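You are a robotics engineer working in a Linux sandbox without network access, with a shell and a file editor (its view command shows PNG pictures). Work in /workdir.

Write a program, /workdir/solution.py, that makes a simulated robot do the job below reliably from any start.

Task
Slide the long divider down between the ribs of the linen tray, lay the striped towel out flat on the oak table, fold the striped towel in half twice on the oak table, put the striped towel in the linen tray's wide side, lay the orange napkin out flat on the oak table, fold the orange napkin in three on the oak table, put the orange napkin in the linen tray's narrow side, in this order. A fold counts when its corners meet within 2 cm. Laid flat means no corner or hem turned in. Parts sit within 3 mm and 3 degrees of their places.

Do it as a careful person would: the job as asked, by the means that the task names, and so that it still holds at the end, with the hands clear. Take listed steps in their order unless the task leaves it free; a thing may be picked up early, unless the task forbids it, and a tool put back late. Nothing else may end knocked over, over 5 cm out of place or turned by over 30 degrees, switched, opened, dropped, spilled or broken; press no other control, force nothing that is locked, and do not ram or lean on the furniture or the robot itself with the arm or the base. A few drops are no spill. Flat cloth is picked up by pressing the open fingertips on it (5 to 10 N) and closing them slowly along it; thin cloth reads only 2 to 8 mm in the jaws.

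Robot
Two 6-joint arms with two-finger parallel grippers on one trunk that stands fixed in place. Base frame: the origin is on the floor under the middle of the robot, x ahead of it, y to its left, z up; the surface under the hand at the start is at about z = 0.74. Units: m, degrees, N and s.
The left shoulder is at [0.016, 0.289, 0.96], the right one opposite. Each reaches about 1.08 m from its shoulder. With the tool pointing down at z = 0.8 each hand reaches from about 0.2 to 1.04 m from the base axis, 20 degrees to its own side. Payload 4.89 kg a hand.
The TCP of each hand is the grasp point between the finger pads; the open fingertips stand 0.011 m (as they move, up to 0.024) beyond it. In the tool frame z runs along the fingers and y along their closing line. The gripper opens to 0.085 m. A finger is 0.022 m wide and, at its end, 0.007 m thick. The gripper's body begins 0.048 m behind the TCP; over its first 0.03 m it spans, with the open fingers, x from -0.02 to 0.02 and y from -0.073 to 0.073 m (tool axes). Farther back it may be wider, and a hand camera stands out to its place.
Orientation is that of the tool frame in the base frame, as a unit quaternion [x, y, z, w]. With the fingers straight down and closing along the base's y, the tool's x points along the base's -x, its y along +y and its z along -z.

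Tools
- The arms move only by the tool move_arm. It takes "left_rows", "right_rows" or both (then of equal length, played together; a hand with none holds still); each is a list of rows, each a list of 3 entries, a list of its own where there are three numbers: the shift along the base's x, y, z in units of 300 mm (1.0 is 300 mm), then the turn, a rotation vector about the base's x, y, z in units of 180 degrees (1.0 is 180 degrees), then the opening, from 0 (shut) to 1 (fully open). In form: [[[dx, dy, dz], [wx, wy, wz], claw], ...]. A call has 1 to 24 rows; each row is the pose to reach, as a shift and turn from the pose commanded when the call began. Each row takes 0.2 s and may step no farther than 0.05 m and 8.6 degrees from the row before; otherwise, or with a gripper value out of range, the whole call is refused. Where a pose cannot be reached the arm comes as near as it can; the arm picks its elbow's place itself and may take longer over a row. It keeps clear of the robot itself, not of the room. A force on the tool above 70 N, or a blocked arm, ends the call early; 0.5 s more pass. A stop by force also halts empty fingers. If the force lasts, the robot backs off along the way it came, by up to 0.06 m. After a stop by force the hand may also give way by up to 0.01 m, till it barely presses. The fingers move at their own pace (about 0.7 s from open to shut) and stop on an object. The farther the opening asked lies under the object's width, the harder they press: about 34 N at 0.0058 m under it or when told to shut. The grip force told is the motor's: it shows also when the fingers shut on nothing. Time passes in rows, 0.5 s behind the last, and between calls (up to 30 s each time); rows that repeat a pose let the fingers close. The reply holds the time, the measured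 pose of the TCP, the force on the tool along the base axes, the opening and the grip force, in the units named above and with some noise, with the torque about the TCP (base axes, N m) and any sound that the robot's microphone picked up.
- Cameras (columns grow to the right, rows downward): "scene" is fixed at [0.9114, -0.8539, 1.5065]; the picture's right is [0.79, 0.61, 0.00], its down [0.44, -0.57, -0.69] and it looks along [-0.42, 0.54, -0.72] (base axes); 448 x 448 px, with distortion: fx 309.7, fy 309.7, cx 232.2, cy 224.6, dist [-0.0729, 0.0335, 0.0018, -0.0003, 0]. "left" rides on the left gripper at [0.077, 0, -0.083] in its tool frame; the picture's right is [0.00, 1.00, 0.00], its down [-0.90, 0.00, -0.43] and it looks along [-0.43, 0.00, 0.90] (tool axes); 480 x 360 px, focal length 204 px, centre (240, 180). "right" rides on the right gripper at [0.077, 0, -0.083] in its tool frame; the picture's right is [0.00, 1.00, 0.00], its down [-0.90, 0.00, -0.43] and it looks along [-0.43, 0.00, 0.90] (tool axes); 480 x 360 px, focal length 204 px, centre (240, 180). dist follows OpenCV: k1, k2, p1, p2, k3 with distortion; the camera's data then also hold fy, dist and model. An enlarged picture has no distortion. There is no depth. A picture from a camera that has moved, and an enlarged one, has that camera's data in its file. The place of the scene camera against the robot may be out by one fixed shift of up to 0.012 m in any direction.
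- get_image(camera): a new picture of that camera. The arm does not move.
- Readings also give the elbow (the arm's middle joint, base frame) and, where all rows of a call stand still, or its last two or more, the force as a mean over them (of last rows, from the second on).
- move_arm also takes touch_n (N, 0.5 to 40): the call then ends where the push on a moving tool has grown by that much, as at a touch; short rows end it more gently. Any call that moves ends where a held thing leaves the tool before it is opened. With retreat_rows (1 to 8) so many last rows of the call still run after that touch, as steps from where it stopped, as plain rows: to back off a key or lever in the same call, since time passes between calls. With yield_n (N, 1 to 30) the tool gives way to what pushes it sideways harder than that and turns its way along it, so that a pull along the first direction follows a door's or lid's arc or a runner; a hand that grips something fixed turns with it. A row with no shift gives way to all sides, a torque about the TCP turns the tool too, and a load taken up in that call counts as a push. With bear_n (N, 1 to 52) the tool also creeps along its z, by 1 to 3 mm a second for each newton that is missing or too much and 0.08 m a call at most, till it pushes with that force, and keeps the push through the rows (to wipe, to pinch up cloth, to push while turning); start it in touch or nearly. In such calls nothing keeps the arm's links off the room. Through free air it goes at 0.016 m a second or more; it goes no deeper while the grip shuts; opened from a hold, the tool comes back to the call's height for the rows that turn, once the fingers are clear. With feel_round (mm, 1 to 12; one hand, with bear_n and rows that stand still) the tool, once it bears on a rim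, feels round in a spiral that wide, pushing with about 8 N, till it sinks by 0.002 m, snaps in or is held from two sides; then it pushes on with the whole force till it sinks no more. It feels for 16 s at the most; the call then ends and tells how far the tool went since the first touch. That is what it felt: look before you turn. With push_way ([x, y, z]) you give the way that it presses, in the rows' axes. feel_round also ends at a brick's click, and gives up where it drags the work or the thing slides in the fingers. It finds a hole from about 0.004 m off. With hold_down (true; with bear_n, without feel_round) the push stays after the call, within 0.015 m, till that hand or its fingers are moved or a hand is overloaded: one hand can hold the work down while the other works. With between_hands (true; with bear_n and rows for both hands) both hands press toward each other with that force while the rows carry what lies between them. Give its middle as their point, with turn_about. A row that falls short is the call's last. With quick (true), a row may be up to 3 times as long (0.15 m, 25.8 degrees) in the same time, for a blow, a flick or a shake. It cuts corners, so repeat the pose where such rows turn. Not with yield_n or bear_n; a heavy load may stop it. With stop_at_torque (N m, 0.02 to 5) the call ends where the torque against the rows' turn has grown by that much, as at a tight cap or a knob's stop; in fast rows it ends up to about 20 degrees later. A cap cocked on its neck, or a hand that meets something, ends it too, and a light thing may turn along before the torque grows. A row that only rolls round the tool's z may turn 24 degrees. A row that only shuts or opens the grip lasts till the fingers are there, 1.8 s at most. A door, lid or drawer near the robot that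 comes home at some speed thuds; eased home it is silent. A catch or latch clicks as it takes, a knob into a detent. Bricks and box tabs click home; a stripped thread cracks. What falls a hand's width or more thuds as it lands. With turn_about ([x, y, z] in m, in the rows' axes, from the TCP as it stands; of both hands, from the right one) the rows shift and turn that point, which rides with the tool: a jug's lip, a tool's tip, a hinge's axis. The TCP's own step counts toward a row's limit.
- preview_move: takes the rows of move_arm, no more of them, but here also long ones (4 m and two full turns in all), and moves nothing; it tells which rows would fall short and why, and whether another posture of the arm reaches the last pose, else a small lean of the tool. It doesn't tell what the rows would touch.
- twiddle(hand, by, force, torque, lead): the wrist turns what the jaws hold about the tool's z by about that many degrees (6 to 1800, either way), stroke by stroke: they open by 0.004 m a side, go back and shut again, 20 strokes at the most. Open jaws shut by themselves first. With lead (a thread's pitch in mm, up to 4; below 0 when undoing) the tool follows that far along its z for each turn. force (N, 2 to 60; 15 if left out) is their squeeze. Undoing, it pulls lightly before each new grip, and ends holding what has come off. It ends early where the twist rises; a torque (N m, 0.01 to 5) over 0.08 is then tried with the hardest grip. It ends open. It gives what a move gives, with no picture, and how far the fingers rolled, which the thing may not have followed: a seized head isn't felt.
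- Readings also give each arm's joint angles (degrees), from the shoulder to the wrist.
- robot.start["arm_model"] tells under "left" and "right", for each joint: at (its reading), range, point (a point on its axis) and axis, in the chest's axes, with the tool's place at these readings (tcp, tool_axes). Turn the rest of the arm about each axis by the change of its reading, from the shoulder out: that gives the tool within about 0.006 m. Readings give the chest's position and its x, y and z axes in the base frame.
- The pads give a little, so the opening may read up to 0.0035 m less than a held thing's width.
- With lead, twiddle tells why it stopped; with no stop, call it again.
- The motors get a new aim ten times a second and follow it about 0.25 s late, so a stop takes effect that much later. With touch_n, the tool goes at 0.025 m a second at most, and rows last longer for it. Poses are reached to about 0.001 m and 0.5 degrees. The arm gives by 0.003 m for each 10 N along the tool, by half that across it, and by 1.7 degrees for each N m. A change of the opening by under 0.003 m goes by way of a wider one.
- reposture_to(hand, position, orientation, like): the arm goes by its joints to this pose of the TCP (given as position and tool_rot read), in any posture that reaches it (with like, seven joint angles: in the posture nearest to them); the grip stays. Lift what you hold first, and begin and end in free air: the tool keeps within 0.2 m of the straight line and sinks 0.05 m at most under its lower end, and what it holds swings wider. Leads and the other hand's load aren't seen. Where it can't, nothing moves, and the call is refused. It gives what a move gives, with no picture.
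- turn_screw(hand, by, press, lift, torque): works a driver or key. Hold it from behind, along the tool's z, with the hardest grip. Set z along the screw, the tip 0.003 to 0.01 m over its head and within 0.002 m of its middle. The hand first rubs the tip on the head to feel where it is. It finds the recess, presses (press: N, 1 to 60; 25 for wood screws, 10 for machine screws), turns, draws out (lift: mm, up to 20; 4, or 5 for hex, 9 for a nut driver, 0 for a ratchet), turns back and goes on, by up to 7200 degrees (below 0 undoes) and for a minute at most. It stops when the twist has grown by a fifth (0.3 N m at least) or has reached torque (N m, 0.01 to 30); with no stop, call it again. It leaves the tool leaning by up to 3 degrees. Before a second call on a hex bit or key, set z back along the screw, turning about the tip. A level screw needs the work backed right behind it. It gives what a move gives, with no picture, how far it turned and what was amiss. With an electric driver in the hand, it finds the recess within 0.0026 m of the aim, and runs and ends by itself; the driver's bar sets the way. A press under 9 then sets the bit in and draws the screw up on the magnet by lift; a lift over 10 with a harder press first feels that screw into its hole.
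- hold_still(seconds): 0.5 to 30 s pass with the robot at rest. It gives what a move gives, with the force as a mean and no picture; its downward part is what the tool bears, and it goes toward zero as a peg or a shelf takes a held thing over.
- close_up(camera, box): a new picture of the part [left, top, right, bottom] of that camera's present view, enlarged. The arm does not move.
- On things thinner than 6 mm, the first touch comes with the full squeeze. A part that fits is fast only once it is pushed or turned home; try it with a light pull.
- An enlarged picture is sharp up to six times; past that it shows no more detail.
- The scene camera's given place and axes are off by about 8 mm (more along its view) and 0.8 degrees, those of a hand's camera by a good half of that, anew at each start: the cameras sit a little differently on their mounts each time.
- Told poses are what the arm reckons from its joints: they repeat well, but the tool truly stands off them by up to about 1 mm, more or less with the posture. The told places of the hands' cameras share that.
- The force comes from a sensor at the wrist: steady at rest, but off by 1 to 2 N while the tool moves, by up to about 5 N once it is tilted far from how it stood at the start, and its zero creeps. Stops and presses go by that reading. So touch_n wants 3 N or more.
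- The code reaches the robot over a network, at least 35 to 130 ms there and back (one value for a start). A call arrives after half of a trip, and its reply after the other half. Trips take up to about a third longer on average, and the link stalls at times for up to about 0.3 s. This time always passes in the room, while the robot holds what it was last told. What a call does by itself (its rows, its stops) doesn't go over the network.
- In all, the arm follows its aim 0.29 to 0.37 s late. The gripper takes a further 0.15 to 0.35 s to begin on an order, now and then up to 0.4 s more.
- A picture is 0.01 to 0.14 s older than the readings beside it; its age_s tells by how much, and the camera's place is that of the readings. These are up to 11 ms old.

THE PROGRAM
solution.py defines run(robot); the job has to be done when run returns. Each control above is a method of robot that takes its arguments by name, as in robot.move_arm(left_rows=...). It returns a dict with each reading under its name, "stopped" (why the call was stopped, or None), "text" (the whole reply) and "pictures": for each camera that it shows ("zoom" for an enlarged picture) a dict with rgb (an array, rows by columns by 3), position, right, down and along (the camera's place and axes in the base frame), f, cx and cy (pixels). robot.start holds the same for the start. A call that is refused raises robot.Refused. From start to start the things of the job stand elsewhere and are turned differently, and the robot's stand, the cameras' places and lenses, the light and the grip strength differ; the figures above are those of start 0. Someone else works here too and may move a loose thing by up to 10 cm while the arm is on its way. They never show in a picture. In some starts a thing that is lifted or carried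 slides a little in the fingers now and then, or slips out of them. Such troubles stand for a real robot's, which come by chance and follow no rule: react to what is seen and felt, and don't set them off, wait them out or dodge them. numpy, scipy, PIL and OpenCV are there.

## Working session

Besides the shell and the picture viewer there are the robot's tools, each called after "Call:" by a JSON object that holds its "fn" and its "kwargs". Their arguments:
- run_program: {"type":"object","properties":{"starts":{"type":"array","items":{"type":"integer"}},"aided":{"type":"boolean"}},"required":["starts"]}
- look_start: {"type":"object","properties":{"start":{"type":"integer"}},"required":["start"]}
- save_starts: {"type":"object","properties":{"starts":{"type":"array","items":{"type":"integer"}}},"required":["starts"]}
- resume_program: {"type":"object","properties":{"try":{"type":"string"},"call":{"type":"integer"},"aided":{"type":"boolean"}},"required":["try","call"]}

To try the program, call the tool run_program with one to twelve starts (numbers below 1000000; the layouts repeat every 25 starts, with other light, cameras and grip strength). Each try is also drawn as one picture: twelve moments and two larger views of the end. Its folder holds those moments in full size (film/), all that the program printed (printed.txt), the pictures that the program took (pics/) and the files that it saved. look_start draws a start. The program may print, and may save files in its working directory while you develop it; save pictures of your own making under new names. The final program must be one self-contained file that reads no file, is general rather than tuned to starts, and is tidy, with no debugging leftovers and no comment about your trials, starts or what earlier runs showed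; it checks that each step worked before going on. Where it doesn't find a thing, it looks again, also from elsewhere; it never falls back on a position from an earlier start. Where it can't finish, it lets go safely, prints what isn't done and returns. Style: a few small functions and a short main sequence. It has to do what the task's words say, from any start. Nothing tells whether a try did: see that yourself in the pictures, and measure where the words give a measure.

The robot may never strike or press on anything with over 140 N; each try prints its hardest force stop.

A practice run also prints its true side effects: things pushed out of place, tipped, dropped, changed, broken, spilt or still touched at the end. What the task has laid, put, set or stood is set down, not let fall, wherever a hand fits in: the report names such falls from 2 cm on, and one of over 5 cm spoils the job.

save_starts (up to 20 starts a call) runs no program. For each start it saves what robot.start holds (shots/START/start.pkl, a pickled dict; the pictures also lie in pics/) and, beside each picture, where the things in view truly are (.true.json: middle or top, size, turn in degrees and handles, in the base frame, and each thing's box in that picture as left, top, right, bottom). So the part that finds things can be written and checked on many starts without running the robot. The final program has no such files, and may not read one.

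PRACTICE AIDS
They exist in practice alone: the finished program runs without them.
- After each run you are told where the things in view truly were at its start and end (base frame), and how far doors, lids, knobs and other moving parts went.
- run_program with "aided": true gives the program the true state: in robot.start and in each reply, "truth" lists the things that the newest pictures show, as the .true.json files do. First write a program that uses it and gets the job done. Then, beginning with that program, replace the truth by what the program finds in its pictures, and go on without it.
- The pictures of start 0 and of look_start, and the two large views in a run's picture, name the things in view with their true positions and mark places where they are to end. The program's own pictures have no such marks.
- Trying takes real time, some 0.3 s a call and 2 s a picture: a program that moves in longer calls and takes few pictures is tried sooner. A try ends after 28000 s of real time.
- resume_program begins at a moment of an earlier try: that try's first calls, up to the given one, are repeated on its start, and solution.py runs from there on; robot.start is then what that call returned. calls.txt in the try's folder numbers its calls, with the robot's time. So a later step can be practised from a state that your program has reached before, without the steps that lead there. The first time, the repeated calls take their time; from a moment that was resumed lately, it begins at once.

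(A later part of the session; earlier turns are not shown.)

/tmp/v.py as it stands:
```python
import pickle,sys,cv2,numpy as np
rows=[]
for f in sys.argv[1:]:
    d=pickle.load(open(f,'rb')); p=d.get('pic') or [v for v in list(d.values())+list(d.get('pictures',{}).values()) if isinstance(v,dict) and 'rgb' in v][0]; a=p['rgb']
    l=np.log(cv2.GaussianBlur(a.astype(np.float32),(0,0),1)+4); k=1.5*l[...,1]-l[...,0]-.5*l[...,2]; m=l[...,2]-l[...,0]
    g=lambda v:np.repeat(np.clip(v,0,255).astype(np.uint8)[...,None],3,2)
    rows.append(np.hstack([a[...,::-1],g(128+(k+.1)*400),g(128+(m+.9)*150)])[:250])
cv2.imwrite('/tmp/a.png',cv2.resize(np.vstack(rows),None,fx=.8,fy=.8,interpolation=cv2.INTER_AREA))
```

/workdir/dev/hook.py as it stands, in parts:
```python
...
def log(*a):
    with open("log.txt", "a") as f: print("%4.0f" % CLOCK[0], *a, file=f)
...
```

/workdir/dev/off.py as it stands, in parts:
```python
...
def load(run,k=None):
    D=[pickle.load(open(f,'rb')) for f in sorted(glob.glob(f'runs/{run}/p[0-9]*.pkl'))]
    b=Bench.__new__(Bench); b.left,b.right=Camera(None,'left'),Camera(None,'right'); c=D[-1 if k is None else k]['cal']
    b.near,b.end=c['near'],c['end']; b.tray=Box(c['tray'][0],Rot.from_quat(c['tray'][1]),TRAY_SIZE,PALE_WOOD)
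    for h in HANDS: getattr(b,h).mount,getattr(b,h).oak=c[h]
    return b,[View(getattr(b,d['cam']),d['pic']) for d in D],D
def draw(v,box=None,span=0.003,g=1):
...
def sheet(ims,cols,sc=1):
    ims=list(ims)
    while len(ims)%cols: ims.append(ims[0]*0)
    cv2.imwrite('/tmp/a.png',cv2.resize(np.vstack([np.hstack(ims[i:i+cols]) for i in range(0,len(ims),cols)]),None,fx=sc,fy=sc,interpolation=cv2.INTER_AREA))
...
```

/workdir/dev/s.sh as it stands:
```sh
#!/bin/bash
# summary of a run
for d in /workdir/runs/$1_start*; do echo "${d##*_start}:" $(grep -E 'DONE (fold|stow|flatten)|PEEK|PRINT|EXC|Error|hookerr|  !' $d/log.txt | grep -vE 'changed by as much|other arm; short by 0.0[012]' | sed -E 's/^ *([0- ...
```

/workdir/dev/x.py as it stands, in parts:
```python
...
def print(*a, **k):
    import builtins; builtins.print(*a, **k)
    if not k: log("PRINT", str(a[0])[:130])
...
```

Call:
{"fn": "run_program", "kwargs": {"starts": [26,27,28,29,31,32,34,37,38,40,44,45], "aided": true}}

```text
start 26: the program ran to its end; ended at 633 s after 356 calls; force stops 0; side effects: none; picture: runs/055_start26/film.png
truly, at the start (base frame, m): linen tray middle [0.653, 0.242, 0.762], turned -90.0 degrees; long divider middle [0.712, 0.519, 0.777], turned 11.0 degrees; striped towel middle [0.779, -0.384, 0.745], its own corners [[0.71, -0.237, 0.741], [0.686, -0.52, 0.741], [0.887, -0.532, 0.741], [0.881, -0.245, 0.741]], 48% lying open; oak table top [0.63, 0.07, 0.74], turned -90.0 degrees; linen tray's wide side top [0.653, 0.313, 0.745], turned -90.0 degrees; orange napkin middle [0.841, -0.096, 0.744], its own corners [[0.729, -0.174, 0.741], [0.974, -0.082, 0.741], [0.927, 0.037, 0.741], [0.696, -0.088, 0.741]], 53% lying open; linen tray's narrow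 side top [0.654, 0.141, 0.745], turned -90.0 degrees
truly, at the end (base frame, m): linen tray middle [0.653, 0.243, 0.762], turned -90.0 degrees; long divider middle [0.653, 0.212, 0.77], turned 0.0 degrees; striped towel middle [0.637, 0.311, 0.749], its own corners [[0.531, 0.381, 0.753], [0.532, 0.382, 0.749], [0.524, 0.373, 0.748], [0.529, 0.373, 0.746]], 27% lying open; oak table top [0.63, 0.07, 0.74], turned -90.0 degrees; linen tray's wide side top [0.653, 0.314, 0.745], turned -90.0 degrees; orange napkin middle [0.667, 0.14, 0.75], its own corners [[0.537, 0.116, 0.765], [0.801, 0.128, 0.749], [0.807, 0.189, 0.747], [0.528, 0.182, 0.746]], 38% lying open; linen tray's narrow side top [0.654, 0.142, 0.745], turned -90.0 degrees; teal t-shirt middle [0.439, -0.709, 0.773], its own corners (two of the hem, then the upper outer ends) [[0.484, -0.703, 0.743], [0.443, -0.697, 0.741], [0.392, -0.637, 0.741], [0.458, -0.811, 0.741]], the middle of its top edge [0.385, -0.723, 0.747], 21% lying open; folded yellow t-shirt middle [0.715, -0.705, 0.771], turned -89.0 degrees; folded yellow t-shirt middle [0.725, -0.701, 0.75], turned -91.0 degrees
The job is done.

start 27: the program ran to its end; ended at 172 s after 120 calls; force stops 0; side effects: none; picture: runs/055_start27/film.png
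truly, at the start (base frame, m): linen tray middle [0.662, 0.382, 0.762], turned -88.0 degrees; long divider middle [0.684, 0.641, 0.777], turned 2.0 degrees; striped towel middle [0.83, -0.22, 0.745], its own corners [[0.747, -0.079, 0.741], [0.749, -0.364, 0.741], [0.952, -0.356, 0.741], [0.918, -0.072, 0.741]], 48% lying open; oak table top [0.63, 0.22, 0.74], turned -90.0 degrees; linen tray's wide side top [0.66, 0.453, 0.745], turned -88.0 degrees; orange napkin middle [0.849, 0.046, 0.744], its own corners [[0.712, 0.045, 0.741], [0.965, -0.018, 0.741], [0.994, 0.108, 0.741], [0.734, 0.134, 0.741]], 52% lying open; linen tray's narrow side top [0.665, 0.281, 0.745], turned -88.0 degrees; divider stand middle [0.684, 0.641, 0.755], turned 2.0 degrees
truly, at the end (base frame, m): linen tray middle [0.662, 0.382, 0.762], turned -88.0 degrees; long divider middle [0.684, 0.641, 0.777], turned 2.0 degrees; striped towel middle [0.83, -0.22, 0.745], its own corners [[0.747, -0.079, 0.741], [0.749, -0.364, 0.741], [0.952, -0.356, 0.741], [0.918, -0.072, 0.741]], 48% lying open; oak table top [0.63, 0.22, 0.74], turned -90.0 degrees; linen tray's wide side top [0.66, 0.453, 0.745], turned -88.0 degrees; orange napkin middle [0.849, 0.046, 0.744], its own corners [[0.712, 0.045, 0.741], [0.965, -0.018, 0.741], [0.994, 0.108, 0.741], [0.734, 0.134, 0.741]], 52% lying open; linen tray's narrow side top [0.665, 0.281, 0.745], turned -88.0 degrees
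Trying again: the divider is not found.

start 28: the program ran to its end; ended at 649 s after 386 calls; force stops 1, the hardest at 90 N; side effects: none; picture: runs/055_start28/film.png
truly, at the start (base frame, m): linen tray middle [0.657, 0.279, 0.762], turned -91.0 degrees; long divider middle [0.694, 0.562, 0.777], turned 5.0 degrees; striped towel middle [0.84, -0.324, 0.745], its own corners [[0.772, -0.177, 0.741], [0.748, -0.461, 0.741], [0.951, -0.47, 0.741], [0.941, -0.185, 0.741]], 49% lying open; oak table top [0.63, 0.12, 0.74], turned -90.0 degrees; linen tray's wide side top [0.658, 0.35, 0.745], turned -91.0 degrees; orange napkin middle [0.801, -0.022, 0.744], its own corners [[0.676, -0.074, 0.741], [0.933, -0.03, 0.741], [0.906, 0.095, 0.741], [0.658, 0.006, 0.741]], 52% lying open; linen tray's narrow side top [0.655, 0.178, 0.745], turned -91.0 degrees; divider stand middle [0.694, 0.562, 0.755], turned 5.0 degrees
truly, at the end (base frame, m): linen tray middle [0.657, 0.279, 0.762], turned -91.0 degrees; long divider middle [0.658, 0.25, 0.77], turned -1.0 degrees; striped towel middle [0.643, 0.356, 0.75], its own corners [[0.537, 0.415, 0.751], [0.54, 0.425, 0.75], [0.526, 0.417, 0.746], [0.534, 0.42, 0.746]], 28% lying open; oak table top [0.63, 0.12, 0.74], turned -90.0 degrees; linen tray's wide side top [0.658, 0.35, 0.745], turned -91.0 degrees; orange napkin middle [0.663, 0.178, 0.749], its own corners [[0.523, 0.131, 0.747], [0.794, 0.139, 0.752], [0.807, 0.211, 0.749], [0.531, 0.233, 0.746]], 38% lying open; linen tray's narrow side top [0.656, 0.178, 0.745], turned -91.0 degrees; teal t-shirt middle [0.439, -0.659, 0.773], its own corners (two of the hem, then the upper outer ends) [[0.484, -0.653, 0.743], [0.443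, -0.647, 0.741], [0.392, -0.587, 0.741], [0.458, -0.761, 0.741]], the middle of its top edge [0.385, -0.673, 0.747], 21% lying open; folded yellow t-shirt middle [0.715, -0.655, 0.771], turned -89.0 degrees; folded yellow t-shirt middle [0.725, -0.651, 0.75], turned -91.0 degrees
The job is done.

start 29: the program ran to its end; ended at 345 s after 233 calls; force stops 0; side effects: none; picture: runs/055_start29/film.png
truly, at the start (base frame, m): linen tray middle [0.746, 0.24, 0.762], turned -91.0 degrees; long divider middle [0.794, 0.512, 0.777], turned 10.0 degrees; striped towel middle [0.931, -0.379, 0.745], its own corners [[0.862, -0.232, 0.741], [0.838, -0.513, 0.741], [1.039, -0.526, 0.741], [1.032, -0.24, 0.741]], 48% lying open; oak table top [0.73, 0.07, 0.74], turned -90.0 degrees; linen tray's wide side top [0.747, 0.311, 0.745], turned -91.0 degrees; orange napkin middle [0.899, -0.093, 0.744], its own corners [[0.763, -0.097, 0.741], [1.018, -0.153, 0.741], [1.043, -0.026, 0.741], [0.78, -0.009, 0.741]], 52% lying open; linen tray's narrow side top [0.745, 0.139, 0.745], turned -91.0 degrees
truly, at the end (base frame, m): linen tray middle [0.746, 0.24, 0.762], turned -91.0 degrees; long divider middle [0.755, 0.442, 0.752], turned 0.0 degrees; striped towel middle [0.931, -0.379, 0.745], its own corners [[0.862, -0.232, 0.741], [0.838, -0.513, 0.741], [1.039, -0.526, 0.741], [1.032, -0.24, 0.741]], 48% lying open; oak table top [0.73, 0.07, 0.74], turned -90.0 degrees; linen tray's wide side top [0.747, 0.311, 0.745], turned -91.0 degrees; orange napkin middle [0.899, -0.093, 0.744], its own corners [[0.763, -0.097, 0.741], [1.018, -0.153, 0.741], [1.043, -0.026, 0.741], [0.78, -0.009, 0.741]], 52% lying open; linen tray's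 narrow side top [0.745, 0.139, 0.745], turned -91.0 degrees; divider stand middle [0.796, 0.507, 0.755], turned 9.0 degrees
Trying again: the divider slipped out of the fingers.
Trying again: the divider is not gripped.
Trying again: the divider is not gripped.
Trying again: the divider is not gripped.
Trying again: the divider is not gripped.
Trying again: the divider is not gripped.
Trying again: the divider is not gripped.
Trying again: the divider is not gripped.
Trying again: the divider is not gripped.
Trying again: the divider is not gripped.
Stopped: ten attempts went wrong. Not done: sliding the divider in, making room for the towel, fetching the towel, laying the towel flat, turning the towel, folding the towel once, folding the towel again, turning the folded towel, putting the towel in the wide side, fetching the napkin, laying the napkin flat, folding the napkin in three, putting the napkin in the narrow side.

start 31: the program ran to its end; ended at 635 s after 369 calls; force stops 0; side effects: none; picture: runs/055_start31/film.png
truly, at the start (base frame, m): linen tray middle [0.73, 0.33, 0.762], turned -86.0 degrees; long divider middle [0.768, 0.616, 0.777], turned -11.0 degrees; striped towel middle [0.824, -0.284, 0.745], its own corners [[0.755, -0.138, 0.741], [0.735, -0.422, 0.741], [0.937, -0.428, 0.741], [0.922, -0.143, 0.741]], 49% lying open; oak table top [0.68, 0.17, 0.74], turned -90.0 degrees; linen tray's wide side top [0.725, 0.401, 0.745], turned -86.0 degrees; orange napkin middle [0.839, -0.003, 0.744], its own corners [[0.724, -0.08, 0.741], [0.972, 0.007, 0.741], [0.927, 0.129, 0.741], [0.694, 0.008, 0.741]], 52% lying open; linen tray's narrow side top [0.737, 0.229, 0.745], turned -86.0 degrees
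truly, at the end (base frame, m): linen tray middle [0.73, 0.33, 0.762], turned -86.0 degrees; long divider middle [0.732, 0.3, 0.77], turned 4.0 degrees; striped towel middle [0.708, 0.4, 0.75], its own corners [[0.602, 0.475, 0.747], [0.598, 0.424, 0.75], [0.589, 0.456, 0.748], [0.589, 0.457, 0.746]], 28% lying open; oak table top [0.68, 0.17, 0.74], turned -90.0 degrees; linen tray's wide side top [0.725, 0.401, 0.745], turned -86.0 degrees; orange napkin middle [0.745, 0.231, 0.748], its own corners [[0.611, 0.177, 0.76], [0.88, 0.196, 0.748], [0.88, 0.295, 0.746], [0.604, 0.273, 0.746]], 40% lying open; linen tray's narrow side top [0.737, 0.229, 0.745], turned -86.0 degrees; teal t-shirt middle [0.489, -0.609, 0.773], its own corners (two of the hem, then the upper outer ends) [[0.534, -0.603, 0.743], [0.493, -0.597, 0.741], [0.442, -0.537, 0.741], [0.508, -0.711, 0.741]], the middle of its top edge [0.435, -0.623, 0.747], 21% lying open; folded yellow t-shirt middle [0.765, -0.605, 0.771], turned -89.0 degrees; folded yellow t-shirt middle [0.775, -0.601, 0.75], turned -91.0 degrees
The job is done.

start 32: the program ran to its end; ended at 685 s after 393 calls; force stops 0; side effects: none; picture: runs/055_start32/film.png
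truly, at the start (base frame, m): linen tray middle [0.711, 0.226, 0.762], turned -96.0 degrees; long divider middle [0.727, 0.478, 0.777], turned 3.0 degrees; striped towel middle [0.834, -0.368, 0.745], its own corners [[0.759, -0.225, 0.741], [0.748, -0.507, 0.741], [0.95, -0.51, 0.741], [0.929, -0.224, 0.741]], 48% lying open; oak table top [0.68, 0.07, 0.74], turned -90.0 degrees; linen tray's wide side top [0.719, 0.296, 0.745], turned -96.0 degrees; orange napkin middle [0.842, -0.115, 0.744], its own corners [[0.716, -0.165, 0.741], [0.973, -0.13, 0.741], [0.955, -0.004, 0.741], [0.702, -0.075, 0.741]], 52% lying open; linen tray's narrow side top [0.7, 0.125, 0.745], turned -96.0 degrees; divider stand middle [0.727, 0.478, 0.755], turned 3.0 degrees
truly, at the end (base frame, m): linen tray middle [0.712, 0.227, 0.762], turned -96.0 degrees; long divider middle [0.709, 0.197, 0.77], turned -6.0 degrees; striped towel middle [0.71, 0.3, 0.749], its own corners [[0.611, 0.381, 0.752], [0.616, 0.38, 0.75], [0.604, 0.373, 0.747], [0.609, 0.375, 0.746]], 28% lying open; oak table top [0.68, 0.07, 0.74], turned -90.0 degrees; linen tray's wide side top [0.719, 0.298, 0.745], turned -96.0 degrees; orange napkin middle [0.707, 0.128, 0.747], its own corners [[0.564, 0.089, 0.746], [0.838, 0.085, 0.758], [0.854, 0.155, 0.746], [0.579, 0.191, 0.746]], 39% lying open; linen tray's narrow side top [0.701, 0.126, 0.745], turned -96.0 degrees; teal t-shirt middle [0.489, -0.709, 0.773], its own corners (two of the hem, then the upper outer ends) [[0.534, -0.703, 0.743], [0.493, -0.696, 0.741], [0.442, -0.636, 0.741], [0.508, -0.811, 0.741]], the middle of its top edge [0.435, -0.723, 0.747], 21% lying open; folded yellow t-shirt middle [0.765, -0.704, 0.771], turned -89.0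 degrees; folded yellow t-shirt middle [0.775, -0.7, 0.75], turned -91.0 degrees
The job is done.

start 34: the program ran to its end; ended at 686 s after 402 calls; force stops 0; side effects: none; picture: runs/055_start34/film.png
truly, at the start (base frame, m): linen tray middle [0.712, 0.381, 0.762], turned -92.0 degrees; long divider middle [0.732, 0.618, 0.777], turned 0.0 degrees; striped towel middle [0.886, -0.227, 0.745], its own corners [[0.815, -0.082, 0.741], [0.799, -0.367, 0.741], [1.001, -0.37, 0.741], [0.983, -0.084, 0.741]], 49% lying open; oak table top [0.68, 0.22, 0.74], turned -90.0 degrees; linen tray's wide side top [0.715, 0.451, 0.745], turned -92.0 degrees; orange napkin middle [0.83, 0.066, 0.747], its own corners [[0.714, -0.011, 0.742], [0.962, 0.057, 0.741], [0.935, 0.179, 0.741], [0.689, 0.086, 0.741]], 46% lying open; linen tray's narrow side top [0.708, 0.28, 0.745], turned -92.0 degrees
truly, at the end (base frame, m): linen tray middle [0.712, 0.38, 0.762], turned -92.0 degrees; long divider middle [0.711, 0.35, 0.77], turned -2.0 degrees; striped towel middle [0.696, 0.452, 0.749], its own corners [[0.587, 0.524, 0.751], [0.588, 0.523, 0.749], [0.587, 0.513, 0.748], [0.59, 0.513, 0.746]], 27% lying open; oak table top [0.68, 0.22, 0.74], turned -90.0 degrees; linen tray's wide side top [0.715, 0.451, 0.745], turned -92.0 degrees; orange napkin middle [0.718, 0.276, 0.748], its own corners [[0.581, 0.233, 0.76], [0.851, 0.24, 0.759], [0.861, 0.314, 0.746], [0.583, 0.331, 0.746]], 39% lying open; linen tray's narrow side top [0.709, 0.279, 0.745], turned -92.0 degrees; teal t-shirt middle [0.489, -0.559, 0.773], its own corners (two of the hem, then the upper outer ends) [[0.534, -0.553, 0.743], [0.493, -0.546, 0.741], [0.442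, -0.486, 0.741], [0.508, -0.661, 0.741]], the middle of its top edge [0.435, -0.573, 0.747], 21% lying open; folded yellow t-shirt middle [0.765, -0.554, 0.771], turned -89.0 degrees; folded yellow t-shirt middle [0.775, -0.55, 0.75], turned -91.0 degrees
Trying again: the divider is not gripped.
The job is done.

start 37: the program ran to its end; ended at 617 s after 366 calls; force stops 0; side effects: none; picture: runs/055_start37/film.png
truly, at the start (base frame, m): linen tray middle [0.663, 0.286, 0.762], turned -87.0 degrees; long divider middle [0.693, 0.541, 0.777], turned 6.0 degrees; striped towel middle [0.83, -0.32, 0.745], its own corners [[0.751, -0.178, 0.741], [0.747, -0.463, 0.741], [0.947, -0.46, 0.741], [0.922, -0.175, 0.741]], 49% lying open; oak table top [0.63, 0.12, 0.74], turned -90.0 degrees; linen tray's wide side top [0.659, 0.357, 0.745], turned -87.0 degrees; orange napkin middle [0.867, -0.046, 0.747], its own corners [[0.732, -0.075, 0.741], [0.987, -0.104, 0.741], [1.004, 0.028, 0.741], [0.741, 0.023, 0.741]], 46% lying open; linen tray's narrow side top [0.668, 0.185, 0.745], turned -87.0 degrees; divider stand middle [0.693, 0.541, 0.755], turned 6.0 degrees
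truly, at the end (base frame, m): linen tray middle [0.661, 0.285, 0.762], turned -87.0 degrees; long divider middle [0.663, 0.254, 0.77], turned 3.0 degrees; striped towel middle [0.633, 0.349, 0.75], its own corners [[0.516, 0.4, 0.752], [0.518, 0.411, 0.747], [0.518, 0.406, 0.746], [0.534, 0.409, 0.746]], 27% lying open; oak table top [0.63, 0.12, 0.74], turned -90.0 degrees; linen tray's wide side top [0.657, 0.355, 0.745], turned -87.0 degrees; orange napkin middle [0.675, 0.176, 0.748], its own corners [[0.535, 0.13, 0.761], [0.805, 0.145, 0.761], [0.818, 0.222, 0.746], [0.539, 0.223, 0.746]], 38% lying open; linen tray's narrow side top [0.666, 0.184, 0.745], turned -87.0 degrees; teal t-shirt middle [0.439, -0.659, 0.773], its own corners (two of the hem, then the upper outer ends) [[0.484, -0.653, 0.743], [0.443, -0.647, 0.741], [0.392, -0.587, 0.741], [0.458, -0.761, 0.741]], the middle of its top edge [0.385, -0.673, 0.747], 21% lying open; folded yellow t-shirt middle [0.715, -0.655, 0.771], turned -89.0 degrees; folded yellow t-shirt middle [0.725, -0.651, 0.75], turned -91.0 degrees
The job is done.

start 38: the program ran to its end; ended at 646 s after 373 calls; force stops 0; side effects: none; picture: runs/055_start38/film.png
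truly, at the start (base frame, m): linen tray middle [0.689, 0.194, 0.762], turned -90.0 degrees; long divider middle [0.675, 0.433, 0.777], turned 3.0 degrees; striped towel middle [0.828, -0.424, 0.745], its own corners [[0.757, -0.278, 0.741], [0.736, -0.561, 0.741], [0.937, -0.57, 0.741], [0.927, -0.284, 0.741]], 49% lying open; oak table top [0.63, 0.02, 0.74], turned -90.0 degrees; linen tray's wide side top [0.689, 0.265, 0.745], turned -90.0 degrees; orange napkin middle [0.853, -0.177, 0.744], its own corners [[0.72, -0.208, 0.741], [0.981, -0.212, 0.741], [0.981, -0.084, 0.741], [0.721, -0.118, 0.741]], 52% lying open; linen tray's narrow side top [0.688, 0.093, 0.745], turned -90.0 degrees; divider stand middle [0.675, 0.433, 0.755], turned 3.0 degrees
truly, at the end (base frame, m): linen tray middle [0.689, 0.193, 0.762], turned -90.0 degrees; long divider middle [0.689, 0.163, 0.77], turned 0.0 degrees; striped towel middle [0.67, 0.264, 0.749], its own corners [[0.565, 0.336, 0.752], [0.565, 0.334, 0.749], [0.558, 0.325, 0.746], [0.565, 0.328, 0.746]], 27% lying open; oak table top [0.63, 0.02, 0.74], turned -90.0 degrees; linen tray's wide side top [0.69, 0.264, 0.745], turned -90.0 degrees; orange napkin middle [0.691, 0.08, 0.748], its own corners [[0.551, 0.041, 0.746], [0.821, 0.043, 0.761], [0.839, 0.098, 0.747], [0.564, 0.146, 0.746]], 39% lying open; linen tray's narrow side top [0.689, 0.092, 0.745], turned -90.0 degrees; teal t-shirt middle [0.439, -0.759, 0.773], its own corners (two of the hem, then the upper outer ends) [[0.484, -0.753, 0.743], [0.443, -0.746, 0.741], [0.392, -0.686, 0.741], [0.458, -0.861, 0.741]], the middle of its top edge [0.385, -0.773, 0.747], 21% lying open; folded yellow t-shirt middle [0.715, -0.754, 0.771], turned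 -89.0 degrees; folded yellow t-shirt middle [0.725, -0.75, 0.75], turned -91.0 degrees
The job is done.

start 40: the program ran to its end; ended at 604 s after 363 calls; force stops 0; side effects: none; picture: runs/055_start40/film.png
truly, at the start (base frame, m): linen tray middle [0.715, 0.288, 0.762], turned -93.0 degrees; long divider middle [0.733, 0.567, 0.777], turned 6.0 degrees; striped towel middle [0.849, -0.331, 0.745], its own corners [[0.78, -0.185, 0.741], [0.757, -0.467, 0.741], [0.959, -0.478, 0.741], [0.95, -0.192, 0.741]], 49% lying open; oak table top [0.68, 0.12, 0.74], turned -90.0 degrees; linen tray's wide side top [0.718, 0.359, 0.745], turned -93.0 degrees; orange napkin middle [0.835, -0.08, 0.744], its own corners [[0.707, -0.131, 0.741], [0.967, -0.097, 0.741], [0.949, 0.03, 0.741], [0.695, -0.039, 0.741]], 52% lying open; linen tray's narrow side top [0.71, 0.187, 0.745], turned -93.0 degrees; divider stand middle [0.733, 0.567, 0.755], turned 6.0 degrees
truly, at the end (base frame, m): linen tray middle [0.716, 0.287, 0.762], turned -93.0 degrees; long divider middle [0.714, 0.257, 0.77], turned -3.0 degrees; striped towel middle [0.685, 0.359, 0.75], its own corners [[0.581, 0.437, 0.751], [0.583, 0.429, 0.75], [0.569, 0.418, 0.746], [0.58, 0.42, 0.746]], 27% lying open; oak table top [0.68, 0.12, 0.74], turned -90.0 degrees; linen tray's wide side top [0.719, 0.358, 0.745], turned -93.0 degrees; orange napkin middle [0.735, 0.188, 0.752], its own corners [[0.682, 0.254, 0.757], [0.88, 0.238, 0.746], [0.867, 0.231, 0.746], [0.591, 0.24, 0.749]], 48% lying open; linen tray's narrow side top [0.712, 0.186, 0.745], turned -93.0 degrees; teal t-shirt middle [0.489, -0.659, 0.773], its own corners (two of the hem, then the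 upper outer ends) [[0.534, -0.653, 0.743], [0.493, -0.647, 0.741], [0.442, -0.587, 0.741], [0.508, -0.761, 0.741]], the middle of its top edge [0.435, -0.673, 0.747], 21% lying open; folded yellow t-shirt middle [0.765, -0.655, 0.771], turned -89.0 degrees; folded yellow t-shirt middle [0.775, -0.651, 0.75], turned -91.0 degrees
The job is done.

start 44: the program ran to its end; ended at 658 s after 408 calls; force stops 0; side effects: none; picture: runs/055_start44/film.png
truly, at the start (base frame, m): linen tray middle [0.595, 0.283, 0.762], turned -95.0 degrees; long divider middle [0.625, 0.565, 0.777], turned 9.0 degrees; striped towel middle [0.75, -0.327, 0.745], its own corners [[0.671, -0.186, 0.741], [0.67, -0.471, 0.741], [0.872, -0.463, 0.741], [0.839, -0.18, 0.741]], 49% lying open; oak table top [0.58, 0.12, 0.74], turned -90.0 degrees; linen tray's wide side top [0.601, 0.354, 0.745], turned -95.0 degrees; orange napkin middle [0.749, -0.048, 0.744], its own corners [[0.615, -0.024, 0.741], [0.851, -0.132, 0.741], [0.905, -0.016, 0.741], [0.653, 0.061, 0.741]], 52% lying open; linen tray's narrow side top [0.588, 0.183, 0.745], turned -95.0 degrees; divider stand middle [0.625, 0.565, 0.755], turned 9.0 degrees
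truly, at the end (base frame, m): linen tray middle [0.595, 0.282, 0.762], turned -95.0 degrees; long divider middle [0.592, 0.252, 0.77], turned -5.0 degrees; striped towel middle [0.608, 0.355, 0.753], its own corners [[0.506, 0.433, 0.749], [0.691, 0.397, 0.75], [0.479, 0.422, 0.747], [0.481, 0.423, 0.746]], 28% lying open; oak table top [0.58, 0.12, 0.74], turned -90.0 degrees; linen tray's wide side top [0.601, 0.352, 0.745], turned -95.0 degrees; orange napkin middle [0.597, 0.174, 0.748], its own corners [[0.457, 0.136, 0.751], [0.724, 0.128, 0.761], [0.742, 0.211, 0.746], [0.467, 0.239, 0.746]], 39% lying open; linen tray's narrow side top [0.587, 0.181, 0.745], turned -95.0 degrees; teal t-shirt middle [0.389, -0.659, 0.773], its own corners (two of the hem, then the upper outer ends) [[0.434, -0.653, 0.743], [0.393, -0.646, 0.741], [0.342, -0.586, 0.741], [0.408, -0.761, 0.741]], the middle of its top edge [0.335, -0.673, 0.747], 21% lying open; folded yellow t-shirt middle [0.665, -0.654, 0.771], turned -89.0 degrees; folded yellow t-shirt middle [0.675, -0.65, 0.75], turned -91.0 degrees
The job is done.

start 45: the program ran to its end; ended at 641 s after 383 calls; force stops 0; side effects: none; picture: runs/055_start45/film.png
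truly, at the start (base frame, m): linen tray middle [0.618, 0.273, 0.762], turned -89.0 degrees; long divider middle [0.672, 0.551, 0.777], turned -5.0 degrees; striped towel middle [0.739, -0.319, 0.745], its own corners [[0.665, -0.174, 0.741], [0.65, -0.457, 0.741], [0.852, -0.463, 0.741], [0.837, -0.177, 0.741]], 47% lying open; oak table top [0.58, 0.12, 0.74], turned -90.0 degrees; linen tray's wide side top [0.616, 0.344, 0.745], turned -89.0 degrees; orange napkin middle [0.756, -0.055, 0.744], its own corners [[0.618, -0.064, 0.741], [0.875, -0.114, 0.741], [0.899, 0.012, 0.741], [0.636, 0.027, 0.741]], 52% lying open; linen tray's narrow side top [0.62, 0.172, 0.745], turned -89.0 degrees; divider stand middle [0.672, 0.551, 0.755], turned -5.0 degrees
truly, at the end (base frame, m): linen tray middle [0.619, 0.273, 0.762], turned -89.0 degrees; long divider middle [0.619, 0.243, 0.77], turned 2.0 degrees; striped towel middle [0.608, 0.343, 0.75], its own corners [[0.498, 0.404, 0.752], [0.502, 0.403, 0.75], [0.492, 0.401, 0.748], [0.497, 0.401, 0.746]], 26% lying open; oak table top [0.58, 0.12, 0.74], turned -90.0 degrees; linen tray's wide side top [0.617, 0.344, 0.745], turned -89.0 degrees; orange napkin middle [0.634, 0.172, 0.748], its own corners [[0.501, 0.123, 0.757], [0.771, 0.15, 0.756], [0.776, 0.216, 0.746], [0.498, 0.22, 0.746]], 38% lying open; linen tray's narrow side top [0.621, 0.172, 0.745], turned -89.0 degrees; teal t-shirt middle [0.389, -0.659, 0.773], its own corners (two of the hem, then the upper outer ends) [[0.434, -0.653, 0.743], [0.393, -0.647, 0.741], [0.342, -0.587, 0.741], [0.408, -0.761, 0.741]], the middle of its top edge [0.335, -0.673, 0.747], 21% lying open; folded yellow t-shirt middle [0.665, -0.655, 0.771], turned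 -89.0 degrees; folded yellow t-shirt middle [0.675, -0.651, 0.75], turned -91.0 degrees
The job is done.
```

```bash
cd /workdir; bash dev/s.sh 055
```

```text
26: 206 fl 1.0|256 F1 E[[-2,-7],[2,-8]]|311 F2 E[[3,-2],[0,-2],[8,1]]max9|433 stow E[[2,8],[3,9],[-5,0]]max12 x[-132,92]y[-81,74]top31|522 fl 1.0|559 F3 H[57,103]lat[6,22]in[25,-1,3,5]|633 stow H[66,61]lat[-7,8]in[24,25,8,1] x[-127,153]y[-43,48]top39| 633 The job is done.|
27: 70 ! left hand out of reach, : row 22 (row 22: joint 6 at its end (1 is at the shoulder); short by 0.003| 84 ! left hand out of reach, : row 22 (row 22: joint 6 at its end (1 is at the shoulder); short by 0.003| 99 ! left hand out of reach, : row 21 (row 21: joint 6 at its end (1 is at the shoulder); short by 0.002| 116 ! left hand out of reach, : row 23 (row 23: joint 6 at its end (1 is at the shoulder); short by 0.005| 116 Trying again: the divider is not found.| 146 ! left can't take that pose from this posture; short by 0.007| 152 ! left hand out of reach, : row 21 (row 21: joint 6 at its end (1 is at the shoulder); short by 0.002| 159 ! left hand out of reach, : row 12 (row 12: joint 1 at its end (1 is at the shoulder); short by 0.012| 163 ! left hand out of reach, : row 11 (row 11: joint 6 at its end (1 is at the shoulder); short by 0.007| 169 ! left hand out of reach, : row 13 (row 13: joint 1 at its end (1 is at the shoulder); short by 0.003| 171 ! left hand out of reach, : row 6 (row 6: joint 6 at its end (1 is at the shoulder); short by 0.003| 171 EXC |
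28: 244 fl 1.0|296 F1 E[[-9,-7],[2,-10]]| 334 ! stopped in row 5 (left hand): the force on the tool passed its limit at 90 N (the readings are from after the stop) CP|353 F2 E[[3,9],[-2,-2],[10,1]]max13|464 stow E[[3,-5],[6,5],[-8,-2]]max16 x[-132,93]y[-76,83]top31|546 fl 1.0|577 F3 H[96,110]lat[6,14]in[7,0,1,2]|649 stow H[102,73]lat[0,7]in[-3,-1,10,3] x[-132,152]y[-50,52]top22| 649 The job is done.|
29: 70 ! stopped in row 8 (left hand): the held thing left the tool CP| 70 Trying again: the divider slipped out of the fingers.| 100 Trying again: the divider is not gripped.| 130 Trying again: the divider is not gripped.| 159 Trying again: the divider is not gripped.| 189 Trying again: the divider is not gripped.| 218 Trying again: the divider is not gripped.| 248 Trying again: the divider is not gripped.| 277 Trying again: the divider is not gripped.| 306 Trying again: the divider is not gripped.| 335 Trying again: the divider is not gripped.| 340 Stopped: ten attempts went wrong. Not done: sliding the divider in, making room for the towel, fetching the towel, laying the towe|
31: 200 fl 0.99|262 F1 E[[43,-1],[2,-2]]|322 F2 E[[-12,-5],[-5,40],[1,2]]max46|438 stow E[[15,16],[5,-34],[0,-1]]max51 x[-133,93]y[-79,82]top40|524 fl 1.0|559 F3 H[94,103]lat[0,6]in[6,3,-3,1]|635 stow H[96,99]lat[1,8]in[2,3,-2,-1] x[-128,151]y[-46,57]top20| 635 The job is done.|
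32: 240 fl 0.99|300 F1 E[[-2,-8],[3,-8]]|358 F2 E[[2,1],[-1,3],[9,3]]max10|477 stow E[[2,6],[7,6],[-5,-2]]max14 x[-126,100]y[-81,76]top30|562 fl 0.99|602 F3 H[94,99]lat[6,8]in[5,2,0,3]|685 stow H[103,71]lat[2,7]in[-2,14,9,2] x[-132,149]y[-53,50]top19| 685 The job is done.|
34: 61 Trying again: the divider is not gripped.|244 fl 1.0|301 F1 E[[-5,-7],[0,-6]]|361 F2 E[[5,-1],[4,1],[6,-1]]max6|483 stow E[[-3,11],[-2,10],[-3,0]]max11 x[-130,93]y[-81,80]top28|575 fl 0.99|612 F3 H[97,97]lat[-4,5]in[4,2,1,3]|686 stow H[98,74]lat[-4,5]in[3,15,2,-1] x[-129,150]y[-47,51]top21| 686 The job is done.|
37: 180 fl 1.0|231 F1 E[[-12,-9],[-1,-13]]|295 F2 E[[19,10],[15,-2],[14,-2]]max22|413 stow E[[-19,-7],[-16,4],[-16,-1]]max20 x[-136,82]y[-77,81]top39|497 fl 1.0|539 F3 H[93,103]lat[2,10]in[2,1,1,2]|617 stow H[93,77]lat[4,13]in[2,11,0,-3] x[-134,154]y[-55,48]top23| 617 The job is done.|
38: 212 fl 1.0|266 F1 E[[0,-8],[3,-10]]|322 F2 E[[4,-3],[3,-3],[9,1]]max9|440 stow E[[0,8],[0,6],[-7,-3]]max13 x[-134,90]y[-80,75]top28|526 fl 1.0|561 F3 H[93,90]lat[-1,5]in[5,4,0,0]|646 stow H[106,57]lat[-5,8]in[-2,23,20,2] x[-139,136]y[-67,54]top26| 646 The job is done.|
40: 189 fl 1.0|244 F1 E[[1,-12],[1,-11]]|302 F2 E[[6,-4],[1,4],[10,2]]max10|414 stow E[[1,17],[3,9],[-11,-2]]max22 x[-137,76]y[-83,77]top43|492 fl 1.0|529 F3 H[97,108]lat[10,16]in[8,2,-2,-2]|604 stow H[-17,-7]lat[-90,-13]in[115,128,12,0] x[-119,169]y[-66,59]top44| 604 The job is done.|
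44: 240 fl 1.0|290 F1 E[[1,-23],[2,-5]]|348 F2 E[[-13,1],[-203,22],[6,1]]max210|467 stow E[[25,11],[211,-17],[-2,-1]]max213 x[-125,111]y[-80,78]top37|555 fl 0.99|586 F3 H[100,102]lat[4,13]in[3,2,-1,1]|658 stow H[103,84]lat[0,9]in[0,11,-2,-1] x[-125,153]y[-53,51]top26| 658 The job is done.|
45: 237 fl 1.0|293 F1 E[[-2,-7],[3,-10]]|350 F2 E[[3,6],[1,5],[10,2]]max10|458 stow E[[1,3],[5,2],[-5,0]]max10 x[-126,98]y[-78,80]top32|539 fl 1.0|569 F3 H[89,103]lat[1,6]in[6,3,0,4]|641 stow H[97,66]lat[-4,4]in[2,22,-1,1] x[-122,156]y[-47,51]top27| 641 The job is done.|
```

```bash
cd /workdir; grep -v '  !' runs/055_start27/log.txt | cut -c1-130 | sed -n '1,32p'; tail -12 runs/055_start27/log.txt; cat > /tmp/q.py <<'E'
exec(open('dev/off.py').read())
ims=[]
for r,n in (('27',(0,1,2,3)),('29',(2,3)),('34',(0,1))):
    b,V,D=load('055_start'+r,30)
    ks=[k for k,d in enumerate(D) if d['who'][-1]=='look' and 'sight_divider' in d['who']]
    ims+=[draw(V[ks[i]],g=.7) for i in n]
    print(r,[x for x in D[ks[n[-1]]]['truth'] if 'divider' in x['name']])
sheet(ims,4,.8)
E
python3 /tmp/q.py; sed -n 8,22p runs/055_start34/log.txt | cut -c1-130;  sed -n 18,30p runs/055_start29/log.txt | cut -c1-130
```

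```text
  12 fit T 3 3 12 [672.4,384.6] 2.90 0.65
  26 fit T 18 3 5 [660.8,382.5] 1.88 1.00 [-4.7,-0.9,6.7,-2.2,14.1,-4.5]
  26 fit T 18 12 1 [661.2,382.4] 1.90 1.00 [-3.6,-1.2,5.1,0.4,16.4,-4.2]
  43 fit T 28 2 5 [660.8,384.3] 2.26 0.95 [-1.8,-0.2,0.4,-5.8,-9.7,9.9]
  43 fit T 28 8 1 [661.8,382.9] 2.13 0.96 [-3.1,-0.0,-2.6,-2.4,-10.6,6.6]
  43 table [175.4,819.2] [0.63, 0.22, 0.74] [0.662, 0.382, 0.762]
  43 DONE survey 
  55 fit D 34 4 4 [-103.9,256.7,353.2][-41.74,3.21,-93.04] 0.17
  55 fit D 34 4 4 [-45.7,251.2,418.4][-40.37,2.11,-93.02] 0.00
  55 fit D 34 4 4 [-98.0,261.7,361.1][-44.45,-3.11,-87.92] 0.25
  55 fit D 34 4 4 [-115.5,278.8,360.3][116.52,-7.81,-82.41] 0.00
  70 fit D 40 4 4 [-428.7,415.1,-69.8][-12.58,0.78,-91.72] 0.26
  70 fit D 40 4 4 [-440.6,420.2,-46.2][-38.1,9.99,-90.13] 0.27
  70 fit D 40 4 4 [-480.4,434.0,235.0][29.51,-0.91,-92.06] 0.52
  70 fit D 40 4 4 [-445.4,385.1,-51.9][94.06,0.01,-91.88] 0.48
  84 fit D 46 4 4 [-500.8,452.6,356.5][7.07,-3.83,-84.13] 0.08
  84 fit D 46 4 4 [-437.9,428.7,-66.0][-42.3,-0.82,-91.99] 0.49
  84 fit D 46 4 4 [-439.4,430.3,-36.8][48.59,-1.06,-92.06] 0.42
  84 fit D 46 4 4 [-456.0,397.8,1.9][134.56,33.15,-82.9] 0.34
  99 fit D 52 4 4 [-567.8,382.0,295.1][0.38,31.18,-45.45] 0.13
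  99 fit D 52 4 4 [-492.1,421.4,333.7][-34.83,30.38,-47.24] 0.00
  99 fit D 52 4 4 [-558.5,384.4,303.1][34.37,30.03,-46.22] 0.06
  99 fit D 52 4 4 [-521.7,405.1,320.5][85.68,30.2,-46.8] 0.00
 116 fit D 58 4 4 [-498.6,484.7,696.7][-0.0,83.89,-48.54] 0.00
 116 fit D 58 4 4 [-498.6,484.7,696.7][-34.38,83.89,-48.54] 0.00
 116 fit D 58 4 4 [-498.6,484.7,696.7][34.38,83.89,-48.54] 0.00
 116 fit D 58 4 4 [-498.6,484.7,696.7][85.94,83.89,-48.54] 0.00
 116 PRINT Trying again: the divider is not found.
 139 fit D 64 4 4 [-917.0,257.1,-572.6][17.7,46.61,-165.23] 0.48
 139 fit D 64 4 4 [-839.7,197.6,-480.7][-13.02,41.47,-146.07] 0.49
 139 fit D 64 4 4 [-677.5,233.4,-302.3][45.8,47.96,-179.83] 0.39
 139 fit D 64 4 4 [-716.2,165.7,-340.8][84.16,35.96,-133.15] 0.53
 171 EXC 
  File "solution.py", line 327, in <genexpr>
    marks, tried = zip(*(edge_marks(view, box, span) for view in views))
                         ~~~~~~~~~~^^^^^^^^^^^^^^^^^
  File "solution.py", line 293, in edge_marks
    shades = view.colours(points[:, None, None] + patch).mean(2) @ box.shade
             ~~~~~~~~~~~~^^^^^^^^^^^^^^^^^^^^^^^^^^^^^^^
  File "solution.py", line 250, in colours
    rgb = cv2.remap(self.rgb, pixels, None, cv2.INTER_LINEAR, borderValue=(np.nan,) * 3)
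cv2.error: OpenCV(4.12.0) /io/opencv/modules/imgproc/src/imgwarp.cpp:1713: error: (-215:Assertion failed) dst.cols < SHRT_MAX && dst.rows < SHRT_MAX && src.cols < SHRT_MAX && src.rows < SHRT_MAX in function 'remap'


27 [{'name': 'long divider', 'centre': [0.684, 0.641, 0.777], 'size': [0.344, 0.008, 0.05], 'yaw': 2.0, 'tilt': 0, 'foot_top_z': [0.752, 0.802]}]
29 [{'name': 'long divider', 'centre': [0.755, 0.442, 0.752], 'size': [0.344, 0.008, 0.05], 'yaw': 0.0, 'tilt': 99, 'foot_top_z': [0.74, 0.764]}, {'name': 'divider stand', 'centre': [0.794, 0.512, 0.755], 'size': [0.36, 0.07, 0.03], 'yaw': 10.0, 'tilt': 0, 'foot_top_z': [0.74, 0.77]}]
34 [{'name': 'long divider', 'centre': [0.732, 0.618, 0.777], 'size': [0.344, 0.008, 0.05], 'yaw': 0.0, 'tilt': 0, 'foot_top_z': [0.752, 0.802]}, {'name': 'divider stand', 'centre': [0.732, 0.618, 0.755], 'size': [0.36, 0.07, 0.03], 'yaw': 0.0, 'tilt': 0, 'foot_top_z': [0.74, 0.77]}]
  50 fit D 34 4 4 [12.0,271.0,2.6][-3.9,-0.12,2.25] 0.55
  50 fit D 34 4 4 [10.8,266.1,-3.2][-50.35,-0.06,2.26] 0.60
  50 fit D 34 4 4 [14.7,263.0,19.5][63.5,-1.2,1.51] 0.53
  50 fit D 34 4 4 [13.0,262.9,19.6][63.48,-0.94,1.67] 0.55
  57   ! stopped in row 1 (left hand): the force on the tool changed by as much as was asked; the commanded pose now lies on the r
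  61 PRINT Trying again: the divider is not gripped.
  77 fit D 40 4 4 [10.6,270.6,2.6][-5.42,-0.08,2.27] 0.64
  77 fit D 40 4 4 [10.3,266.3,-3.4][-50.82,-0.08,2.25] 0.61
  77 fit D 40 4 4 [14.3,264.0,18.0][63.86,-1.68,1.23] 0.61
  77 fit D 40 4 4 [14.1,264.0,18.0][63.87,-1.7,1.22] 0.61
  90 carry [-0.3,289.7,60.3][0.23,-0.11,-0.16] 8.0
  92 fit T 45 4 2 [712.9,379.1] -2.25 0.27
  95 fit T 46 1 12 [712.9,380.7] -1.65 0.91
  95 fit T 50 4 2 [712.5,379.5] -1.54 0.86
  98 fit D 52 1 8 [0.4,289.3,65.0][0.23,-0.08,-0.87] 0.94
  70 PRINT Trying again: the divider slipped out of the fingers.
  87 fit D 48 4 4 [6.4,230.9,-0.9][-7.09,1.34,0.72] 0.52
  87 fit D 48 4 4 [11.5,239.2,-1.9][-34.9,10.77,5.43] 0.29
  87 fit D 48 4 4 [7.3,237.6,-10.9][64.7,1.38,0.73] 0.61
  87 fit D 48 4 4 [7.4,237.6,-10.9][64.67,1.37,0.72] 0.62
  96   ! stopped in row 2 (left hand): the force on the tool changed by as much as was asked; the commanded pose now lies on the r
 100 PRINT Trying again: the divider is not gripped.
 117 fit D 54 4 4 [9.5,230.8,-0.8][-6.76,1.31,0.71] 0.51
 117 fit D 54 4 4 [7.7,237.5,-10.7][-115.23,1.49,0.81] 0.62
 117 fit D 54 4 4 [7.5,237.6,-10.9][64.7,1.3,0.69] 0.60
 117 fit D 54 4 4 [7.5,237.5,-10.8][64.69,1.34,0.73] 0.60
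 126   ! stopped in row 2 (left hand): the force on the tool changed by as much as was asked; the commanded pose now lies on the r
 130 PRINT Trying again: the divider is not gripped.
```

View /tmp/a.png

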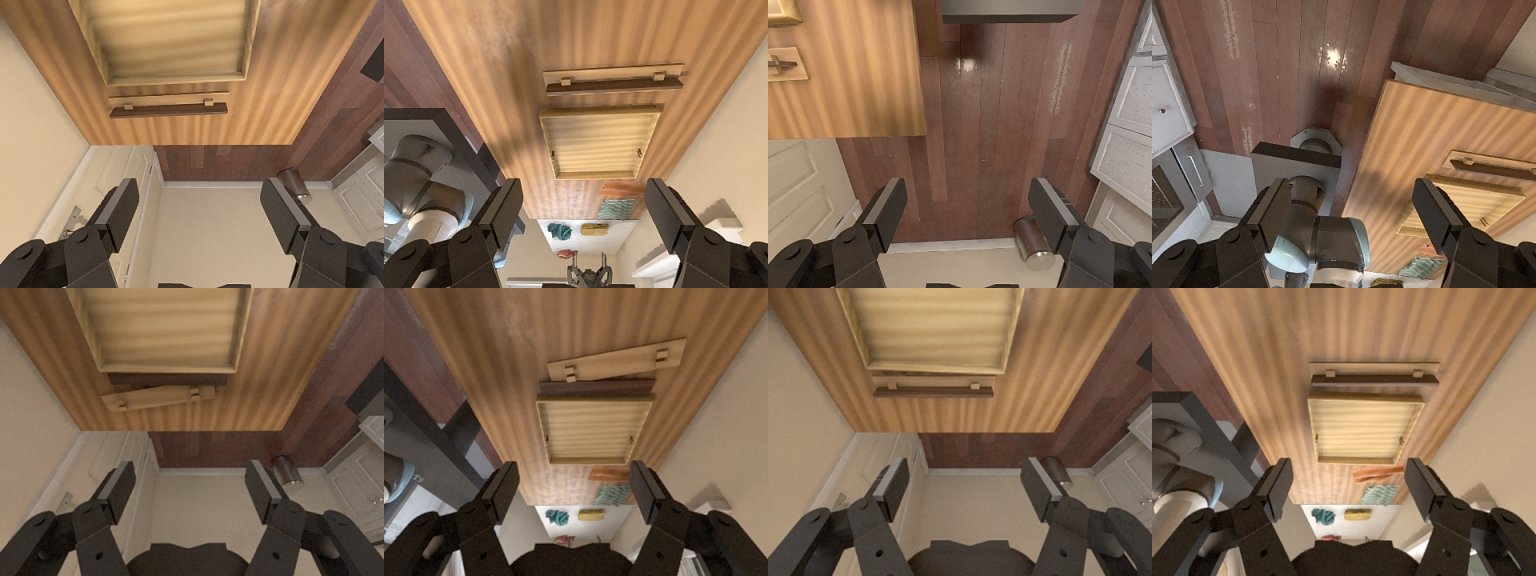

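```bash
cd /workdir; cat > /tmp/q.py <<'E'
exec(open('dev/off.py').read())
for d in sorted(glob.glob('runs/054_start*')):
    L=[l.split() for l in open(d+'/log.txt') if ' PEEK ' in l and ' stow ' in l]
    if not L: continue
    b,V,D=load(d[5:])
    if b.near<0.215: continue
    for l in L:
        t=[x for x in D[int(l[4])]['truth'] if x['name']=='orange napkin']
        if t: o=np.array(t[0]['own_corners']); print(d[9:],l[2],((o-(o[0]+o[3])/2)*1000).round().astype(int).tolist())
E
python3 /tmp/q.py; ls runs/055_start26 | grep -v '^p[0-9]'; C=6 python3 dev/v.py 055 '(stow|fold_in_three) o .*sides \[2[0-9][0-9],[0-9]?[0-9][0-9]' 26,38,40,45
```

```text
start12 grip [[-44, 4, 3], [-58, -258, -29], [52, -265, -29], [43, -4, -4]]
start12 hang [[-44, 3, 4], [-50, -5, -272], [40, -3, -284], [44, -3, -4]]
start12 low [[-38, -24, 0], [-13, -26, -274], [60, 24, -277], [38, 23, 0]]
start12 flat [[-38, -23, 0], [-10, -31, -274], [61, 28, -277], [38, 23, 0]]
start12 held [[-38, -23, -1], [-10, -31, -274], [62, 24, -277], [38, 23, 0]]
start14 grip [[-43, 1, 4], [-50, -260, -32], [57, -265, -33], [44, -1, -3]]
start14 hang [[-43, 3, 2], [-44, -10, -272], [42, -10, -280], [44, -3, -1]]
start14 low [[3, -42, -2], [45, -16, -265], [3, 60, -272], [-3, 43, 2]]
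start14 flat [[0, -43, 2], [-194, -49, -97], [-205, 30, -97], [0, 43, -2]]
start14 held [[0, -43, 2], [-229, -53, -38], [-240, 30, -38], [0, 43, -2]]
start18 grip [[-48, 0, 4], [-42, -264, -11], [54, -268, -25], [47, 0, -5]]
start18 hang [[-49, 3, 3], [-34, -13, -270], [40, 12, -281], [49, -3, -3]]
start18 low [[-41, -25, -10], [30, 1, -268], [79, 34, -267], [42, 25, 9]]
start18 flat [[-28, -40, -7], [25, 1, -255], [46, 62, -255], [28, 40, 6]]
start18 held [[-29, -40, -7], [25, 1, -255], [45, 62, -255], [28, 39, 6]]
start2 grip [[-52, -7, 10], [-28, -265, -7], [61, -262, -25], [52, 6, -10]]
start2 hang [[-55, -1, 2], [-26, -7, -272], [34, 13, -278], [54, 1, -2]]
start2 low [[-21, -41, 2], [27, 14, -249], [79, 15, -259], [21, 41, -2]]
start2 flat [[-20, -42, 2], [28, 14, -250], [80, 15, -259], [21, 41, -2]]
start2 held [[-15, -43, 2], [4, -21, -256], [23, 31, -259], [14, 44, -3]]
start3 grip [[-46, 4, 4], [-55, -255, -30], [56, -269, -31], [46, -3, -4]]
start3 hang [[-46, 3, 5], [-38, -8, -268], [43, -6, -284], [46, -3, -5]]
start3 low [[-41, -22, -2], [10, -11, -270], [76, 24, -274], [41, 22, 2]]
start3 flat [[-41, -23, -2], [10, -11, -270], [75, 24, -275], [41, 22, 2]]
start3 held [[-41, -22, -2], [10, -12, -270], [75, 23, -275], [41, 22, 2]]
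start8 grip [[-43, 1, 8], [-48, -262, -22], [59, -266, -23], [43, 0, -7]]
start8 hang [[-45, 5, 4], [-54, -12, -266], [31, 0, -281], [44, -4, -4]]
start8 over [[-4, -44, 6], [21, -59, -264], [8, 26, -282], [3, 43, -6]]
start8 held [[-1, -43, 6], [257, -65, -28], [274, 36, -30], [2, 43, -6]]
calls.txt
film
film.png
log.txt
pics
printed.txt
solution.py
```

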